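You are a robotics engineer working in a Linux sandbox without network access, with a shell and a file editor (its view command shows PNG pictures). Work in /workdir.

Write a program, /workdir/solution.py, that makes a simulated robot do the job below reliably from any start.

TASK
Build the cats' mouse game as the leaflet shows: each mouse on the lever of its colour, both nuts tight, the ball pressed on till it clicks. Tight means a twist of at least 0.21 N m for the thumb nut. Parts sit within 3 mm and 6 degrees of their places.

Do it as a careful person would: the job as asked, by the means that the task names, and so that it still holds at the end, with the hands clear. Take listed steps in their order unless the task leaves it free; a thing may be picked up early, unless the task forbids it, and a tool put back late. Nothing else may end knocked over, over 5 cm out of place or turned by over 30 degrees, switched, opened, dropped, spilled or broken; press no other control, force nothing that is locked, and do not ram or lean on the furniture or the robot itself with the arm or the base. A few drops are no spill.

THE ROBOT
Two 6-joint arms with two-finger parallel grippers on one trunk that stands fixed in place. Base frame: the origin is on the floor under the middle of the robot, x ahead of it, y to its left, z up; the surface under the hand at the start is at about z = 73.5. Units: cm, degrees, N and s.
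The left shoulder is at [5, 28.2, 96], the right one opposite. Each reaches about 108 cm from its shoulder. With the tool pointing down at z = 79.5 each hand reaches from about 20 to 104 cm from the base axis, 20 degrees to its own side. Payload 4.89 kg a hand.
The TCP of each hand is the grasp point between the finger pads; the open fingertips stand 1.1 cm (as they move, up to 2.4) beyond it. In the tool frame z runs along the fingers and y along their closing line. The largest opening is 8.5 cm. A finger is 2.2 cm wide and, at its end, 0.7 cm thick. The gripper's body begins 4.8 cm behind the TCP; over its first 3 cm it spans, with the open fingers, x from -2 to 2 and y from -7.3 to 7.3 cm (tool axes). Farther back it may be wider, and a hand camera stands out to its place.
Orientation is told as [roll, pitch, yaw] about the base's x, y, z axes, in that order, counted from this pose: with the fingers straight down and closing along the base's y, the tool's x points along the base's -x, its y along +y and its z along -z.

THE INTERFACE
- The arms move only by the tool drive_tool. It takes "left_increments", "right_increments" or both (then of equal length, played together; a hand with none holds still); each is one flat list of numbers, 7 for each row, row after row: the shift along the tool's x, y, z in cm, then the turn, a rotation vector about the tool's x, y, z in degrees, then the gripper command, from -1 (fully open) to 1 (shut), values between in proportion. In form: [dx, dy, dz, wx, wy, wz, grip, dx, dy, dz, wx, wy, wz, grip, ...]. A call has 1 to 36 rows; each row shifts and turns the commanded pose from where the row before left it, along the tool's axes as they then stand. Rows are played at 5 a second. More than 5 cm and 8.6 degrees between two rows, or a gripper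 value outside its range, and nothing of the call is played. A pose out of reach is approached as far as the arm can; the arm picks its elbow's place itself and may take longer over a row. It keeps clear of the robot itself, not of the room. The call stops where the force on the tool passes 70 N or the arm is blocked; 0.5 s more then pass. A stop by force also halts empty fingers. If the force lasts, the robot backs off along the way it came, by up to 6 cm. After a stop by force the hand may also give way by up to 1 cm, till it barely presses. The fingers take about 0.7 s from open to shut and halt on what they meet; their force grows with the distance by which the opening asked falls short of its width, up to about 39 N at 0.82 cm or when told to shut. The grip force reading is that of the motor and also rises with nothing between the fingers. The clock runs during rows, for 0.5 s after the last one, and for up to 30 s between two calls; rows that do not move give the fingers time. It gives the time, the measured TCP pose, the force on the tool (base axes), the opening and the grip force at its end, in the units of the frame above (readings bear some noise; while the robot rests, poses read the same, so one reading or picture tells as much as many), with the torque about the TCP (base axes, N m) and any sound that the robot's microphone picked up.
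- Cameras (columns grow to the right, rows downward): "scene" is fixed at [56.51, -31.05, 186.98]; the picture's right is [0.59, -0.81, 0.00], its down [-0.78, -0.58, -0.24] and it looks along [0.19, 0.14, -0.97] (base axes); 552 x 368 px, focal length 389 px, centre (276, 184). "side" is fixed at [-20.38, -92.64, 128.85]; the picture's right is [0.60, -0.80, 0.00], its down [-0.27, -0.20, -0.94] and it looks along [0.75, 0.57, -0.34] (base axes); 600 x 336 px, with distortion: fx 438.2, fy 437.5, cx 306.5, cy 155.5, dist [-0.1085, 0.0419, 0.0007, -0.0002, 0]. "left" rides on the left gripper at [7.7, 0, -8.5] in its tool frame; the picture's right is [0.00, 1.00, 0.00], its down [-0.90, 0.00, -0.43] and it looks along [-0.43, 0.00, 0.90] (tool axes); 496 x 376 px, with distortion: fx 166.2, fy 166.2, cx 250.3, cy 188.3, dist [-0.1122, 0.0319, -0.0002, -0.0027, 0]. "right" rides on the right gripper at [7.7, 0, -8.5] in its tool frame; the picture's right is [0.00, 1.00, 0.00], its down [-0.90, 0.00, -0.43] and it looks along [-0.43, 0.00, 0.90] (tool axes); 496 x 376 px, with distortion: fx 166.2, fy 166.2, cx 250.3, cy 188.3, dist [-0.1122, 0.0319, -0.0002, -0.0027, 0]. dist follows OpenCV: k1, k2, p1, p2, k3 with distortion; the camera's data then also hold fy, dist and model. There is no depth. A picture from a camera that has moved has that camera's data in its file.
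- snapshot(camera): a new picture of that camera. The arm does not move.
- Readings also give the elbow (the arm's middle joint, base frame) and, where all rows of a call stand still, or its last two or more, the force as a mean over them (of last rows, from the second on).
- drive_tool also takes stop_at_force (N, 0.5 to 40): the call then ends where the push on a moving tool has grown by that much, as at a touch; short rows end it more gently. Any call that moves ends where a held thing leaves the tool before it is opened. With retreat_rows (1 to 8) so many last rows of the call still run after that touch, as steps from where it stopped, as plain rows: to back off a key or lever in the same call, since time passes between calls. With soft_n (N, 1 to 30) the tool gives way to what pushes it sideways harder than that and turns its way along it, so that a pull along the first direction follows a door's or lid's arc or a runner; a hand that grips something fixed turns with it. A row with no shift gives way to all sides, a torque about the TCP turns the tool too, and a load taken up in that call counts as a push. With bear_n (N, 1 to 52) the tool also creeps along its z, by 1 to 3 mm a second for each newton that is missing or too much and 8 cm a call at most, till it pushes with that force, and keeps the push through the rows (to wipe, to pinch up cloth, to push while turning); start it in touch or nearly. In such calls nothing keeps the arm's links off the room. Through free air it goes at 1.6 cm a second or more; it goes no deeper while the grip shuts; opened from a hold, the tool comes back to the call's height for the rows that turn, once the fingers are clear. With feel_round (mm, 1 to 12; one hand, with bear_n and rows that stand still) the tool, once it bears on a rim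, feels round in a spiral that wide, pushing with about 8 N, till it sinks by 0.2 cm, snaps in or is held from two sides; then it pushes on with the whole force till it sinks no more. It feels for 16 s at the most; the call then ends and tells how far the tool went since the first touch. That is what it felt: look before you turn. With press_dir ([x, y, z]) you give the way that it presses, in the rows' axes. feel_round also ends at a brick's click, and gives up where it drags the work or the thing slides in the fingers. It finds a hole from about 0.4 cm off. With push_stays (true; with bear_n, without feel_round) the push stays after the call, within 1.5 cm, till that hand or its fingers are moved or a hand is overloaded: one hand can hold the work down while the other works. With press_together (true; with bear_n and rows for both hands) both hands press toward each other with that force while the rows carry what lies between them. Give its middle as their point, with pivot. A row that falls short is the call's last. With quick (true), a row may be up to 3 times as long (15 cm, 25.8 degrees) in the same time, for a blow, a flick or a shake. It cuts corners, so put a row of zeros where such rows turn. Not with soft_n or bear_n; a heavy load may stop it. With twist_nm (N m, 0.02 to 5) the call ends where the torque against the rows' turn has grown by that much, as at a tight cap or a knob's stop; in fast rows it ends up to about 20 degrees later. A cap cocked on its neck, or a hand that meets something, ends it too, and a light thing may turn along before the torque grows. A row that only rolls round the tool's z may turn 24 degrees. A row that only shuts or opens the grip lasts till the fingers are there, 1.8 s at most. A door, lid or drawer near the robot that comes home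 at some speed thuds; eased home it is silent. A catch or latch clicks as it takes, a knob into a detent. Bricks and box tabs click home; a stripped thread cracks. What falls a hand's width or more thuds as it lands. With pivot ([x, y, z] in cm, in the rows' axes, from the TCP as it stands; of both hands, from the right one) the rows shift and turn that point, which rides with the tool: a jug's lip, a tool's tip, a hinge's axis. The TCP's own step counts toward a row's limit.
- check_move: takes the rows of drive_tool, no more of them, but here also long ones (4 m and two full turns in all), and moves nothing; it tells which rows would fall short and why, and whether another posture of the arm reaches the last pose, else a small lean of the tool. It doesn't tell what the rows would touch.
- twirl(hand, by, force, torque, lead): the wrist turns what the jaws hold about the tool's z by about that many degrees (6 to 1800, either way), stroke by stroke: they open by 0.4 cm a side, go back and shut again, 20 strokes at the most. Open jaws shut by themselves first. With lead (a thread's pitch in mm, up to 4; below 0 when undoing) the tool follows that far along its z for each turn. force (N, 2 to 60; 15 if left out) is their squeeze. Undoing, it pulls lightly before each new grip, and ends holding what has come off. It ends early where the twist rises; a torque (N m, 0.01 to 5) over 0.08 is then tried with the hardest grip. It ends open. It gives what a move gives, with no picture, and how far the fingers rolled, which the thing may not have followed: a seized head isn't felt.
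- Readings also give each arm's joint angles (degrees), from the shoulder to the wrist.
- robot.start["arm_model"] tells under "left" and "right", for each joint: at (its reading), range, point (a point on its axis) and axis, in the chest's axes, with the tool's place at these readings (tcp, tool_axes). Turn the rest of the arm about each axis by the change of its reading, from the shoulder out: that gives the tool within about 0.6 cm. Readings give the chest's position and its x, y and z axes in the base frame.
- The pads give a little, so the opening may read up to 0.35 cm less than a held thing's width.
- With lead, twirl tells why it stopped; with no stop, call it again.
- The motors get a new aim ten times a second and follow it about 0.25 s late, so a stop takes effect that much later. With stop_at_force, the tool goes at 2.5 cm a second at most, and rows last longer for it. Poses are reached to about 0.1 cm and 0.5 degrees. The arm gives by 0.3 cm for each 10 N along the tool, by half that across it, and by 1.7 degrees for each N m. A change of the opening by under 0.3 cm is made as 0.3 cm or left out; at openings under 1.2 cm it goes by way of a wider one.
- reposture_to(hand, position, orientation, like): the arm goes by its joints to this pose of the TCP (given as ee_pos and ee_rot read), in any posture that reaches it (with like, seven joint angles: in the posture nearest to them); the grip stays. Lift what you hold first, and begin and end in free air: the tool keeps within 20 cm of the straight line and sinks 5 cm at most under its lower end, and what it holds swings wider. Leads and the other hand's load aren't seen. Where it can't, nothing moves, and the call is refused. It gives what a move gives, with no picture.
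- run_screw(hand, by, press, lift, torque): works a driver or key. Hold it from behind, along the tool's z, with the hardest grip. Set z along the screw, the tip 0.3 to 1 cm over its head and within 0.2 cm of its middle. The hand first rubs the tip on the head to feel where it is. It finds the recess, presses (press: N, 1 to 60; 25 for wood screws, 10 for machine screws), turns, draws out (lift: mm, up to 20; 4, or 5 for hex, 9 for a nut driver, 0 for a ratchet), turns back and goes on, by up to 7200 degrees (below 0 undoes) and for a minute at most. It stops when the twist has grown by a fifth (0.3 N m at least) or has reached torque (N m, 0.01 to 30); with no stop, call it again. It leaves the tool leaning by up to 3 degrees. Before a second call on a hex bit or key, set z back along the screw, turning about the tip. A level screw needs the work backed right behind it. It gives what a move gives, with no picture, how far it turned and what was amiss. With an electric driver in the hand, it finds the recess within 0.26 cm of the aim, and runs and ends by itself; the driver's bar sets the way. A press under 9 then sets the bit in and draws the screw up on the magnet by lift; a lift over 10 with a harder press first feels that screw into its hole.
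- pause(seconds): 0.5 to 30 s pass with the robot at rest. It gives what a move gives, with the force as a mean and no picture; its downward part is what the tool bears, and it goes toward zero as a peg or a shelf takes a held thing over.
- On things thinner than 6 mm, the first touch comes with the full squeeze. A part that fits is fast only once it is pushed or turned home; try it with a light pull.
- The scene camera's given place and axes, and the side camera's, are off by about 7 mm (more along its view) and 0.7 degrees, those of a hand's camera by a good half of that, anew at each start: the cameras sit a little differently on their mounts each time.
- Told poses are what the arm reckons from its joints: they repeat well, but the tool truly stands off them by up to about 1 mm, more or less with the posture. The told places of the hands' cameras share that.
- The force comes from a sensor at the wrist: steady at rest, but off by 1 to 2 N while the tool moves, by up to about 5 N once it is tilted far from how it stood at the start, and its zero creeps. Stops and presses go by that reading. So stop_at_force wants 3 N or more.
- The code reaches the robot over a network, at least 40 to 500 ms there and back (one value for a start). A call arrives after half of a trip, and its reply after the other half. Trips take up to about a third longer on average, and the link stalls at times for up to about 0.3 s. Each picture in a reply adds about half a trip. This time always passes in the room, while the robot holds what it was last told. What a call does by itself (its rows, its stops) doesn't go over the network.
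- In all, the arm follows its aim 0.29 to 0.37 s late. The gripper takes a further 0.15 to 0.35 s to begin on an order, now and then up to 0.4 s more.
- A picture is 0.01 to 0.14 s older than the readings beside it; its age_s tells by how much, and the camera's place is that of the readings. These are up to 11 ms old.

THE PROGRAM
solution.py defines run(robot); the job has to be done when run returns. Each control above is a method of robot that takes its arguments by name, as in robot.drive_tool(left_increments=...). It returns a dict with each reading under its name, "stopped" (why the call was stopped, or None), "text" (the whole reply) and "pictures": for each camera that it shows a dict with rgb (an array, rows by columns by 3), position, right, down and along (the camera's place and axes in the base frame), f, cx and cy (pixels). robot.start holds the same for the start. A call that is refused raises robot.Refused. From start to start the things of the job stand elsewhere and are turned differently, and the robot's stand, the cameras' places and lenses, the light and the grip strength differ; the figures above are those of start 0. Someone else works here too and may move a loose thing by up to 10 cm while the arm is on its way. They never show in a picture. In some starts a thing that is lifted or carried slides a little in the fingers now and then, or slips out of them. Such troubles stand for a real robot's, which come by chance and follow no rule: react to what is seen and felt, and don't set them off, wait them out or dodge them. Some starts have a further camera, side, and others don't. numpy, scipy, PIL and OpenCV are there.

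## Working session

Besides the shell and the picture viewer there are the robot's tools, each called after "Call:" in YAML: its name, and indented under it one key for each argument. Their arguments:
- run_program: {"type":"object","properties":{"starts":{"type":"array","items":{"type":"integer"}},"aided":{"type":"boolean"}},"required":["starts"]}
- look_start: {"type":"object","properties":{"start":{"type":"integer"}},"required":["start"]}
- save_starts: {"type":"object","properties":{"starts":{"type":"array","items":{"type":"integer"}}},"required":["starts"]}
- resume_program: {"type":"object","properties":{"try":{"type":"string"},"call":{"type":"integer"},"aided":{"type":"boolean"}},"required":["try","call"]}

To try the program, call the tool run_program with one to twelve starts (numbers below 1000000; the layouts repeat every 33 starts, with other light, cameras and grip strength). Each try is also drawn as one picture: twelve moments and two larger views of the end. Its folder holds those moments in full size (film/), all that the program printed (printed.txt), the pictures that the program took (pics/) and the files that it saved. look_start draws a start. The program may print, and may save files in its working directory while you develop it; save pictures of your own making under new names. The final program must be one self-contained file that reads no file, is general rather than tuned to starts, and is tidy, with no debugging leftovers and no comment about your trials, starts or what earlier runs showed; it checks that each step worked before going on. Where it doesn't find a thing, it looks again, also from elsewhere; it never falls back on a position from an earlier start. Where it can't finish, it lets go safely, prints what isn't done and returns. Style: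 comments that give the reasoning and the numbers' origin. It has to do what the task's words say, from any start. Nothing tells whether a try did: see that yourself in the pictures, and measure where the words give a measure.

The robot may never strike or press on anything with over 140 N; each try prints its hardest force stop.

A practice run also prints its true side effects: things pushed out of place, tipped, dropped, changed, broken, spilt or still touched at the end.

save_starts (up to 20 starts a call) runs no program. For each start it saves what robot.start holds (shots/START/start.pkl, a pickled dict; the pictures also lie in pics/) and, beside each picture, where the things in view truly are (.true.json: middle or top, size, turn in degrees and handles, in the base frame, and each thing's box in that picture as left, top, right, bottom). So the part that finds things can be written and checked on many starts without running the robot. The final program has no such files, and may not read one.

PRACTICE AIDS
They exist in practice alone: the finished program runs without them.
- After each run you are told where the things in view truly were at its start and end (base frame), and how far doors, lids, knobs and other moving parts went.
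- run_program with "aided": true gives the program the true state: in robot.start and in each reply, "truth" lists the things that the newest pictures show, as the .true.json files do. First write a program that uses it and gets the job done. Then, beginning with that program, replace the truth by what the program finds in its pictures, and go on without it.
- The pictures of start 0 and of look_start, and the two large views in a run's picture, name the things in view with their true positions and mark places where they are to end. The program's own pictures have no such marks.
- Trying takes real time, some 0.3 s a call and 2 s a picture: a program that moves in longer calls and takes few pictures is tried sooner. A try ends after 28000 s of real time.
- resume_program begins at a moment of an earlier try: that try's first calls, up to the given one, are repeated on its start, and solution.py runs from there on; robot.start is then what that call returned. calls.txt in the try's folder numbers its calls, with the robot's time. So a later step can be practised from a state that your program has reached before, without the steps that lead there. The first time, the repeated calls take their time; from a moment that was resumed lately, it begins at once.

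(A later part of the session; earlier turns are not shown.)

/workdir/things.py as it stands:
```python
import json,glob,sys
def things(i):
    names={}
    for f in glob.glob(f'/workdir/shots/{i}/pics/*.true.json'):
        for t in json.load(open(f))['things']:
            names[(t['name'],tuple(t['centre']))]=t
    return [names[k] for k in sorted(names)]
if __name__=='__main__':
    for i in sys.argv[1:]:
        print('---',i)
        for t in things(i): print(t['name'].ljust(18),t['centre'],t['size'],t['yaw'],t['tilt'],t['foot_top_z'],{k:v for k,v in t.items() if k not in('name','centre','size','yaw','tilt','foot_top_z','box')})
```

```bash
cd /workdir && cat src/45_scene.py src/50_arm.py
```

```text
# ----------------------------------------------------------------------------------------------
# The scene: what is where.
# ----------------------------------------------------------------------------------------------

TABLE = 73.5  # as the task gives it
BOARD = TABLE + 0.9  # the top of the loose board that the game lies on
# The board's edge is rounded, so it shows a little under the top. The table's front edge and its
# half width are told from the board's middle.
BOARD_SIZE = (17.4, 45.0)
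BOARD_SHAPE = Shape().box((-17.4, 17.4), (-45, 45), (-0.9, -0.13), foot=0)
TABLE_FRONT, TABLE_SIDE = -23.35, 67.8

FLAT = (0.8, 0.8, 0.03, 0.1, 0.1, 4)  # the slack of a thing that is known to lie flat
LOOSE = (0.8, 0.8, 0.6, 8, 8, 8)  # and of one that may lean


class Part(Body):
    def __init__(self, sort, colour):
        super().__init__(KINDS[sort].shape, None)
        self.sort, self.kind, self.colour = sort, KINDS[sort], colour
        self.name = f"{colour} {sort}"
        self.on_base = None  # its pose on the base, once it is built in

    @property
    def centre(self):
        return apply(self.T, self.kind.middle)

    @property
    def lean(self):
        """The angle between its own upright and the room's."""
        return min(angle((self.T @ S)[:3, 2], Z) for S in self.kind.same[[0, 1 % len(self.kind.same), -1]])


def depth_in(points, body):
    """How deep the points lie inside the body; below 0 outside."""
    points = apply(inv(body.T), points)
    return np.max([-(points @ planes[:, :3].T + planes[:, 3]).max(1)
                   for planes, _, _ in body.shape.solids], axis=0)


class Scene:
    def __init__(self):
        self.board, self.base = Body(BOARD_SHAPE, None, FLAT), Part("base", "beech")
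        # Big and plain ones come first: what they explain is not mistaken for a smaller part.
        self.parts = [Part(*entry) for entry in [
            ("lid", "cheese"), ("keeper", "brown"), ("wall", "white"),
            *(("lever", colour) for colour in LANES), *[("drum", "teal")] * 2,
            *[("drum", "beige")] * 2, *[("block", "white")] * 2, ("ball", "pink"),
            *[("nut", "brass")] * 2, *(("mouse", colour) for colour in LANES)]]

    def bodies(self, but=None, near=None, radius=30):
        """The things whose places are known."""
        known = [b for b in (self.base, *self.parts) if b is not but and b.T is not None]
        return [b for b in known if near is None or b.held
                or np.linalg.norm(b.T[:2, 3] - near[:2]) < radius + b.kind.size]

    def move_base(self, T):
        self.base.T = T
        for part in self.parts:
            if part.on_base is not None:
                part.T = T @ part.on_base

    def floor(self, points):
        """The height of the board or the table under the points; 0 beside the table."""
        x, y, _ = np.moveaxis(apply(inv(self.board.T), points), -1, 0)
        return np.select([(abs(x) < BOARD_SIZE[0]) & (abs(y) < BOARD_SIZE[1]),
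                          (x > TABLE_FRONT) & (abs(y) < TABLE_SIDE)], [BOARD, TABLE], 0)

    def at_back(self, points):
        """Whether points lie behind the board, where the leaflet and the basket stand."""
        x, y, _ = np.moveaxis(apply(inv(self.board.T), points), -1, 0)
        return (x > BOARD_SIZE[0] + 2) & (y > -33)

    def judge(self, part, T, views, slack=LOOSE, blurs=(3, 1.5, 0.9)):
        """Fits the part from pose T on; returns the fitted body and how well it is borne out."""
        body = Body(part.shape, T, slack)
        others = self.bodies(part, T[:3, 3], 12)
        if not views:
            return body, 0.0
        fit([body], views, others, blurs)
        body.fill = colour_share(body, part.colour, views, others)
        return body, body.support * min(body.fill / 0.5, 1) * min(body.seen / 12, 1)

    def find(self, part, overhead, least=0.3):
        """Looks for a part in a view from above, and sets its pose if it is there."""
        guesses = [] if part.T is None else [part.T]
        scores = []
        for score, T in proposals(part.kind, part.colour, overhead, (TABLE, BOARD)):
            points = apply(T, part.shape.cloud[::5])
            if self.at_back(T[:3, 3]) or any(np.mean(depth_in(points, b) > -0.3) > 0.2
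                                             for b in self.bodies(part, T[:3, 3], 5) if not b.held):
                continue
            if len(scores) == 8 or score < 0.5 * max(scores, default=0):
                break
            scores.append(score)
            guesses.append(T)
        fits = [self.judge(part, T, best_views(overhead.views, apply(T, part.kind.middle), 4))
                for T in guesses]
        body, part.merit = max(fits, key=lambda entry: entry[1], default=(None, 0))
        part.log = [(0, *f) for f in fits]
        part.T = body.T if part.merit > least else None
        return part.T is not None

    def settle(self, part, views):
        """If the part rests flat on the board or the table, that fixes its height and tilt."""
        floor = self.floor(apply(part.T, part.shape.cloud)).max()
        for rest, _ in part.kind.rests:
            up = (part.T @ part.kind.same)[:, :3, :3] @ rest[2, :3]
            if part.kind.round:  # it may have rolled
                axis = part.T[:3, 2] * (np.sign(part.T[2, 2]) if len(part.kind.same) == 48 else 1)
                across = unit(Z - axis * axis[2])
                up = [axis * rest[2, 2] + across * np.sqrt(max(1 - rest[2, 2] ** 2, 0))]
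            R = swing(max(up, key=lambda v: v[2]), Z) @ part.T[:3, :3]
            T = pose(part.centre - R @ part.kind.middle, R)
            T[2, 3] = floor - (part.shape.cloud @ R[2]).min()
            gaps = (apply(T, part.shape.cloud) - apply(part.T, part.shape.cloud))[:, 2]
            if np.abs(gaps).max() < 0.45 and apart(T, part.T)[1] < 6:
                flat, merit = self.judge(part, T, views, FLAT, (1.5, 0.9))
                if merit > 0.9 * part.merit:
                    part.T = flat.T
                    return True
        return False

    def find_base(self, views):
        """Finds the board and the base, and with them how the cameras sit on the hands."""
        overhead = Overhead(views, (56, -90), (122, 76))

        def middle(axis, edges):
            """Where the long straight edges across this axis match their known spacing."""
            lines = [np.roll(overhead.layer(z)[1][..., 0].mean(1 - axis) * (1 - 2 * axis),
                             -round(offset / CELL)) for offset, z in edges]
            return overhead.low[axis] + CELL * np.argmax(gaussian_filter1d(sum(lines), 1.5))

        x, y = BOARD_SIZE
        self.board.T = pose((
            middle(0, [(TABLE_FRONT, TABLE), (-x, BOARD), (x, BOARD)]),
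            middle(1, [(-TABLE_SIDE, TABLE), (-y, BOARD), (y, BOARD), (TABLE_SIDE, TABLE)]), BOARD))
        guesses = [T for _, T in proposals(self.base.kind, self.base.colour, overhead, [BOARD])
                   if self.floor(T[:3, 3]) == BOARD]
        fits = [self.judge(self.base, T, best_views(views, T[:3, 3], 3), FLAT)[0]
                for T in guesses[:8]]
        if not fits:
            return False
        self.base.T = max(fits, key=lambda body: body.support * min(body.seen / 300, 1)).T
        self.calibrate(views)
        fit([self.board], views, [self.base])
        return min(self.base.support, self.board.support) > 0.5

    def calibrate(self, views):
        """Fits how the cameras sit on the hands: only then do views from all sides agree."""
        near = [v for v in views if abs(v.eye[1, 3] - self.base.T[1, 3]) < 34]
        self.base.T = pose((*self.base.T[:2, 3], BOARD), turn(Z, heading(self.base.T)))
        self.base.slack = np.array((1, 1, 0.003, 0.02, 0.02, 4))
        fit([self.base], near, (), (4, 2.5, 1.5, 1), dict.fromkeys(v.camera for v in near))

    def find_parts(self, views):
        middle = self.board.T[:2, 3]
        overhead = Overhead(views, middle - (29, TABLE_SIDE), middle + (30, TABLE_SIDE))
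        for part in self.parts:
            if part.T is None and self.find(part, overhead):
                self.settle(part, best_views(views, part.centre, 4))
# ----------------------------------------------------------------------------------------------
# The arms.
# ----------------------------------------------------------------------------------------------

DOWN = np.diag([-1.0, 1.0, -1.0])  # the tool at roll, pitch and yaw 0
OPEN = 8.5
STRETCH = 0.992  # the elbow is still bent by 15 degrees


def tool_pose(at, angles=(0, 0, 0)):
    return pose(at, Rotation.from_euler("xyz", angles, degrees=True).as_matrix() @ DOWN)


def angles_of(T):
    return Rotation.from_matrix(T[:3, :3] @ DOWN).as_euler("xyz", degrees=True)


def line(A, B, step, angle_step=8.0):
    """Poses from A (left out) to B. Roll, pitch and yaw change evenly, so the wrist never goes
    round the back, where its joint ends."""
    a, b = angles_of(A), angles_of(B)
    count = int(max(np.linalg.norm(B[:3, 3] - A[:3, 3]) / step,
                    np.linalg.norm(b - a) / angle_step)) + 1
    return [tool_pose(A[:3, 3] + s * (B[:3, 3] - A[:3, 3]), a + s * (b - a))
            for s in np.arange(1, count + 1) / count]


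class Arm:
    """One arm: where its links go, how it is driven, and its camera."""

    # Link lengths from arm_model: upper arm, forearm, sideways step, wrist link, wrist to TCP.
    UPPER, FORE, SIDE, WRIST, HAND = 42.5, 39.2, 13.3, 10.0, 24.2

    def __init__(self, robot, name):
        self.robot, self.name, self.side = robot, name, 1 if name == "left" else -1
        self.reply, self.camera = robot.start, Camera()
        self.shoulder = (np.array(robot.start["chest position"]) + np.array(
            robot.start["arm_model"][name]["point"][0]) @ np.array(robot.start["chest axes"]))
        self.aim, self.asked = self.tool, OPEN  # the commanded pose and opening

    def read(self, key):
        return np.array(self.reply[f"{self.name}_{key}"], float)

    @property
    def tool(self):
        return tool_pose(self.read("ee_pos"), self.read("ee_rot"))

    @property
    def opening(self):
        return float(self.read("width"))

    def posture(self, T):
        """For tool poses: the stretch of the arm (1 is straight), the last joint's angle, and
        the points that its wrist and forearm run through."""
        along = T[..., :3, 2]
        wrist = T[..., :3, 3] - self.HAND * along
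        x, y, _ = np.moveaxis(wrist - self.shoulder, -1, 0)
        bearing = np.arctan2(y, x) + self.side * np.arcsin(np.minimum(self.SIDE / np.hypot(x, y), 1))
        across = np.stack([-np.sin(bearing), np.cos(bearing), 0 * bearing], -1)
        link = unit(np.cross(along, across))
        bend = wrist - self.WRIST * link
        end = bend + self.side * self.SIDE * across
        roll = np.degrees(np.arctan2(-np.sum(link * T[..., :3, 1], -1),
                                     -np.sum(link * T[..., :3, 0], -1)))
        stretch = np.linalg.norm(end - self.shoulder, axis=-1) / (self.UPPER + self.FORE)
        return stretch, roll, [wrist, bend, (bend + end) / 2, end,
                               *(end + k * unit(self.shoulder - end) for k in (8, 16, 24))]

    def within_reach(self, T):
        """T, drawn in toward the shoulder if it is too far out."""
        for _ in range(3):
            excess = max(self.posture(T)[0] - STRETCH, 0) * (self.UPPER + self.FORE)
            T = shifted(T, excess * unit((self.shoulder - T[:3, 3]) * (1, 1, 0)))
        return T

    def rows(self, path):
        rows, last = [], self.aim
        for T in path:
            step = inv(last) @ T
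            rows += [*step[:3, 3], *rotvec(step[:3, :3]), 1 - 2 * self.asked / OPEN]
            last = T
        return [float(value) for value in rows]

    def note(self, reply, goal):
        """Keeps the commanded pose: by reckoning, which has no noise, unless the tool is elsewhere."""
        self.reply = reply
        distance, turning = apart(goal, self.tool)
        self.aim = self.tool if reply["stopped"] or distance > 0.15 or turning > 0.6 else goal

    def play(self, path, **options):
        """Drives through the poses; returns why it was stopped, or None."""
        for first in range(0, len(path), 36):
            piece = path[first:first + 36]
            self.note(self.robot.drive_tool(**{f"{self.name}_increments": self.rows(piece)},
                                            **options), piece[-1])
            if self.reply["stopped"]:
                break
        return self.reply["stopped"]

    def go(self, *goals, step=4.0, **options):
        path = [self.aim]
        for goal in goals:
            path += line(path[-1], goal, step)
        return self.play(path[1:], **options)

    def grip(self, opening):
        self.asked = float(np.clip(opening, 0, OPEN))
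        self.play([self.aim] * 2)
        return self.opening

    def look(self):
        picture = self.robot.snapshot(camera=self.name)["pictures"][self.name]
        return View(picture, self.camera, self.opening)
```

```bash
cd /workdir && cat src/60_plan.py && cat exp/survey.py && cat s6.py && cat data.py
```

```text
# ----------------------------------------------------------------------------------------------
# Planning: which hand takes a part how, so that it can also put it where it is to go.
# ----------------------------------------------------------------------------------------------


def surface(corners, step):
    """Points about a step apart all over a convex solid."""
    points = [corners]
    for a, b, c in corners[ConvexHull(corners).simplices]:
        n = int(max(np.linalg.norm(v) for v in (a - b, b - c, c - a)) / step * 1.5) + 1
        points.append([(i * a + j * b + (n - i - j) * c) / n
                       for i in range(n + 1) for j in range(n + 1 - i)])
    points = np.vstack(points)
    kept = np.unique(np.round(points / step), axis=0, return_index=True)[1]
    return np.r_[corners, points[kept]]


@lru_cache(maxsize=None)
def hand_points(opening):
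    """Points on the fingers, and on the rest of the hand."""
    solids = gripper(opening).corners + HAND_BACK.corners
    return (np.vstack([surface(c, 0.35) for c in solids[:2]]),
            np.vstack([surface(c, 1.0) for c in solids[2:]]))


class Ground:
    """The height of everything, seen from above. A hand that is clear of it can go straight up."""

    CELL, LOW, HIGH = 0.2, np.array((36, -96)), np.array((128, 88))

    def __init__(self, scene, but=None, extra=()):
        self.grid = np.moveaxis(np.mgrid[self.LOW[0]:self.HIGH[0]:self.CELL,
                                         self.LOW[1]:self.HIGH[1]:self.CELL, 0:1], 0, -1)[:, :, 0]
        # The leaflet, the tallest thing at the back, is 27 high.
        self.top = np.where(scene.at_back(self.grid), TABLE + 28, scene.floor(self.grid))
        self.top, self.widened = self.top.astype(np.float32), {}
        for body in (*scene.bodies(but), *extra):
            if not body.held:
                self.add(body)

    def cells(self, points):
        cells = np.round((points[..., :2] - self.LOW) / self.CELL).astype(int)
        return tuple(np.moveaxis(np.clip(cells, 0, np.array(self.top.shape) - 1), -1, 0))

    def add(self, body):
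        for (planes, _, _), corners in zip(body.shape.solids, body.shape.corners):
            i, j = self.cells(apply(body.T, corners))
            window = np.s_[i.min():i.max() + 1, j.min():j.max() + 1]
            normals = planes[:, :3] @ body.T[:3, :3].T
            room = 0.05 - planes[:, 3] - (self.grid[window] - body.T[:3, 3]) @ normals.T
            limit = room / (normals[:, 2] + 1e-9)
            rising = normals[:, 2] + 1e-9 > 0
            top, bottom = limit[..., rising].min(-1), limit[..., ~rising].max(-1)
            self.top[window] = np.maximum(self.top[window], np.where(top > bottom, top - 0.05, 0))

    def highest(self, points, within):
        if within not in self.widened:
            size = 2 * round(abs(within) / self.CELL) + 1
            form = cv2.getStructuringElement(cv2.MORPH_ELLIPSE if size < 12 else cv2.MORPH_RECT,
                                             (size, size))
            self.widened[within] = (cv2.dilate if within > 0 else cv2.erode)(self.top, form)
        return self.widened[within][self.cells(points)]

    def gap(self, points, within):
        """How far the points can sink before they meet what lies within that distance of them."""
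        return np.min(points[:, 2] - self.highest(points, within))

    def room(self, arm, tool, opening, wary=0.0):
        """How far the hand can sink, keeping 0.1 cm under the fingers and 0.6 under the rest."""
        fingers, rest = hand_points(round(opening, 1))
        return min(self.gap(apply(tool, fingers), 0.2 + wary) - 0.1,
                   self.gap(apply(tool, rest), 0.8 + wary) - 0.6,
                   self.gap(np.array(arm.posture(tool)[2]), 5) - 5.5)


@lru_cache(maxsize=None)
def grips_of(kind):
    """Tool poses in the part's frame, with the widths there and a cost for a shallow hold."""
    tools, widths, costs = [], [], []
    for point, closing, width in kind.grips:
        for side in (closing, -closing):
            for tilt in range(-120, 121, 5):
                along = turn(side, tilt) @ -Z
                R = np.array([np.cross(side, along), side, along]).T
                for depth in kind.depths:
                    tools.append(pose(point - (finger_reach(width) - depth) * along, R))
                    widths.append(width)
                    costs.append(0.8 * (max(kind.depths) - depth) / np.ptp(kind.depths))
    return np.array(tools), np.array(widths), np.array(costs)


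class Holds:
    """The ways in which the hands can hold a part at one of some poses, and rise from there."""

    def __init__(self, arms, kind, poses, ground, rise, steepest=56):
        self.arms, self.ground, self.checked = arms, ground, {}
        self.grips, self.widths, _ = grips_of(kind)
        self.poses = np.reshape(np.array(poses)[:, None] @ kind.same, (-1, 4, 4))
        self.tools = self.poses[:, None] @ self.grips
        tilt = np.degrees(np.arccos(np.clip(-self.tools[..., 2, 2], -1, 1)))
        yaw = np.degrees(np.arctan2(-self.tools[..., 0, 1], self.tools[..., 1, 1]))
        # Fingers close level, or nearly so, or the lower one would have to get under the part.
        usable = (tilt <= steepest) & (abs(self.tools[..., 2, 1]) < 0.26) & (abs(yaw) < 170)
        tools = self.tools[usable]
        raised = tools + pose(rise * Z) - np.eye(4)
        self.costs = np.full((len(arms), *usable.shape), np.inf)
        for costs, arm in zip(self.costs, arms):
            stretch, roll, _ = arm.posture(tools)
            stretch = np.maximum(stretch, arm.posture(raised)[0])
            cost = (tilt[usable] / 40 + (roll / 150) ** 2 + 25 * np.maximum(stretch - 0.965, 0)
                    + 6 * abs(tools[:, 2, 1]))
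            costs[usable] = np.where((stretch < STRETCH) & (abs(roll) < 160), cost, np.inf)
        self.bounds = self.costs.min(1)

    def best(self, a, g):
        """For arm a and grip g: the cost, the part's pose and the opening to come or go with."""
        if (a, g) not in self.checked:
            best, arm, width = (np.inf, None, None), self.arms[a], self.widths[g]
            for k in np.argsort(self.costs[a, :, g]):
                cost, tool = self.costs[a, k, g], self.tools[k, g]
                if cost >= best[0]:
                    break
                if self.ground.room(arm, tool, width) < 0:
                    continue
                for spare, wary, penalty in (1.6, 0.4, 0), (1.2, 0, 0.4), (0.6, 0, 1.0):
                    if (cost + penalty < best[0]
                            and self.ground.room(arm, tool, width + spare, wary) >= 0):
                        best = cost + penalty, self.poses[k], width + spare
            self.checked[a, g] = best
        return self.checked[a, g]


Move = namedtuple("Move", "cost arm grip width start wide goal release")


def plan_move(kind, take, put):
    """The cheapest move from one Holds to another, or None."""
    shallow = grips_of(kind)[2]
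    bounds, best = take.bounds + put.bounds + shallow, None
    for a, g in zip(*np.unravel_index(np.argsort(bounds, axis=None), bounds.shape)):
        if bounds[a, g] >= (best.cost if best else np.inf):
            break
        end = put.best(a, g)
        if end[0] < np.inf:
            start = take.best(a, g)
            cost = start[0] + end[0] + shallow[g]
            if cost < (best.cost if best else np.inf):
                best = Move(cost, take.arms[a], take.grips[g], take.widths[g], *start[1:], *end[1:])
    return best


def free_spots(scene, ground, part):
    """Lists of poses, one for each spot where the part can stand with some room around it."""
    rest, cloud = part.kind.rests[0][0], part.shape.cloud[::3]
    middle = scene.board.T[:3, 3]
    spots = middle + np.mgrid[-20:18:2.0, -64:65:2.0, 0:1].reshape(3, -1).T
    spots[:, 2] = scene.floor(spots)
    yaws = [0] if len(part.kind.same) >= 24 else range(0, 360 if len(part.kind.same) == 1 else 180, 15)
    poses = np.array([[pose(spot, turn(Z, yaw)) @ rest for yaw in yaws] for spot in spots[:1]])[0]
    free = []
    for T in poses:
        points = apply(shifted(T, -spots[0]), cloud) + spots[:, None]
        free.append((ground.highest(points, 2.0).max(1) < spots[:, 2] + 0.1)
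                    & (ground.highest(points, -1.0).min(1) > spots[:, 2] - 0.1)
                    & (ground.highest(points, -3.0).min(1) > TABLE - 0.1))
    return [[shifted(T, spot - spots[0]) for T in poses[ok]]
            for spot, ok in zip(spots, np.transpose(free)) if ok.any()]
def run(robot):
    arms=[Arm(robot,'left'),Arm(robot,'right')]
    yb=[t for t in robot.start['truth'] if 'base' in t['name']][0]['centre'][1]
    for a in arms: a.go(tool_pose((56,46*a.side,104)))
    for a in arms:
        s=a.side; y0=-5
        P=[((68,y0+s*y,95),(0,-12,0)) for y in (12,32,52)]+[((80,y0+s*y,99),(0,0,0)) for y in (58,42,26,10)]
        y=s*max(s*(yb+2),-2)
        P+=[((79,y,99),(0,0,65)),((79,y,99),(0,-35,0)),((79,y,99),(0,0,-65))]
        for p,r in P:
            a.go(tool_pose(p,r)); a.play([a.aim]); a.look()
        a.go(tool_pose((56,46*s,104)))
from data import *
from things import things
import time,sys,pickle
np.set_printoptions(precision=2,suppress=True,linewidth=200)
def check(S,s):
    TT=things(s); out=[]
    for p in S.parts:
        tr=[t for t in TT if p.sort in t['name'] and (p.colour in t['name'] or p.sort not in('lever','mouse','drum'))]
        bad=p.T is None
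        if not bad:
            tilt=angle(p.T[:3,2],Z); tilt=min(tilt,180-tilt) if len(p.kind.same) in(4,48) else tilt
            if tr:
                t=min(tr,key=lambda t:np.linalg.norm(p.centre-t['centre'])); d=np.linalg.norm(p.centre-t['centre'])
                bad=(d>.6 or abs(tilt-t['tilt'])>25) and not(p.sort=='drum' and d>4 and tilt<30)
            bad=bad or p.merit<.45
        if bad: out.append(f"\n   {p.name} true {[(t['centre'],t['tilt']) for t in tr]} "+' '.join(f"({sc:.2f} {b.T[0,3]:.0f},{b.T[1,3]:.0f} t{angle(b.T[:3,2],Z):.0f} s{b.support:.2f} f{b.fill:.2f})" for sc,b,m in p.log))
    out.insert(0,' '.join(f'{p.merit*100:.0f}/{p.lean:.0f}' if p.T is not None else '-' for p in S.parts))
    return out
if __name__=='__main__':
  for s in map(int,sys.argv[1:]):
    V=views(f'008_start{s}'); t=time.time(); S=Scene(); ok=S.find_base(V); t1=time.time(); S.find_parts(V)
    print(s,ok,f'{t1-t:.0f}+{time.time()-t1:.0f}s',S.base.T[:3,3],S.board.T[:3,3]-S.base.T[:3,3],f'{S.board.support:.2f}',*check(S,s),flush=True)
    pickle.dump(([b.T for b in (S.board,S.base,*S.parts)],V[0].camera.error,V[-1].camera.error),open(f'tmp/scene{s}.pkl','wb'))
from core import *
import glob,json,os
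def pictures(run,skip0=True):
    out=[]
    for f in sorted(glob.glob(f'/workdir/runs/{run}/pics/*.json'),key=lambda f:int(os.path.basename(f).split('_')[0])):
        b=os.path.basename(f)
        if 'true' in b or not ('left' in b or 'right' in b) or (skip0 and b.startswith('000')): continue
        p=json.load(open(f)); p['rgb']=cv2.imread(f[:-5]+'.png')[:,:,::-1].copy(); p['hand']='left' if 'left' in b else 'right'; p['name']=b[:-5]
        out.append(p)
    return out
def views(run,opening=8.5):
    cams={'left':Camera(),'right':Camera()}
    V=[]
    for p in pictures(run):
        v=View(p,cams[p['hand']],opening); v.hand=p['hand']; v.name=p['name']; V.append(v)
    return V
STARTS=[2,3,4,8,9,10,14,17,18,22,25,31]
```

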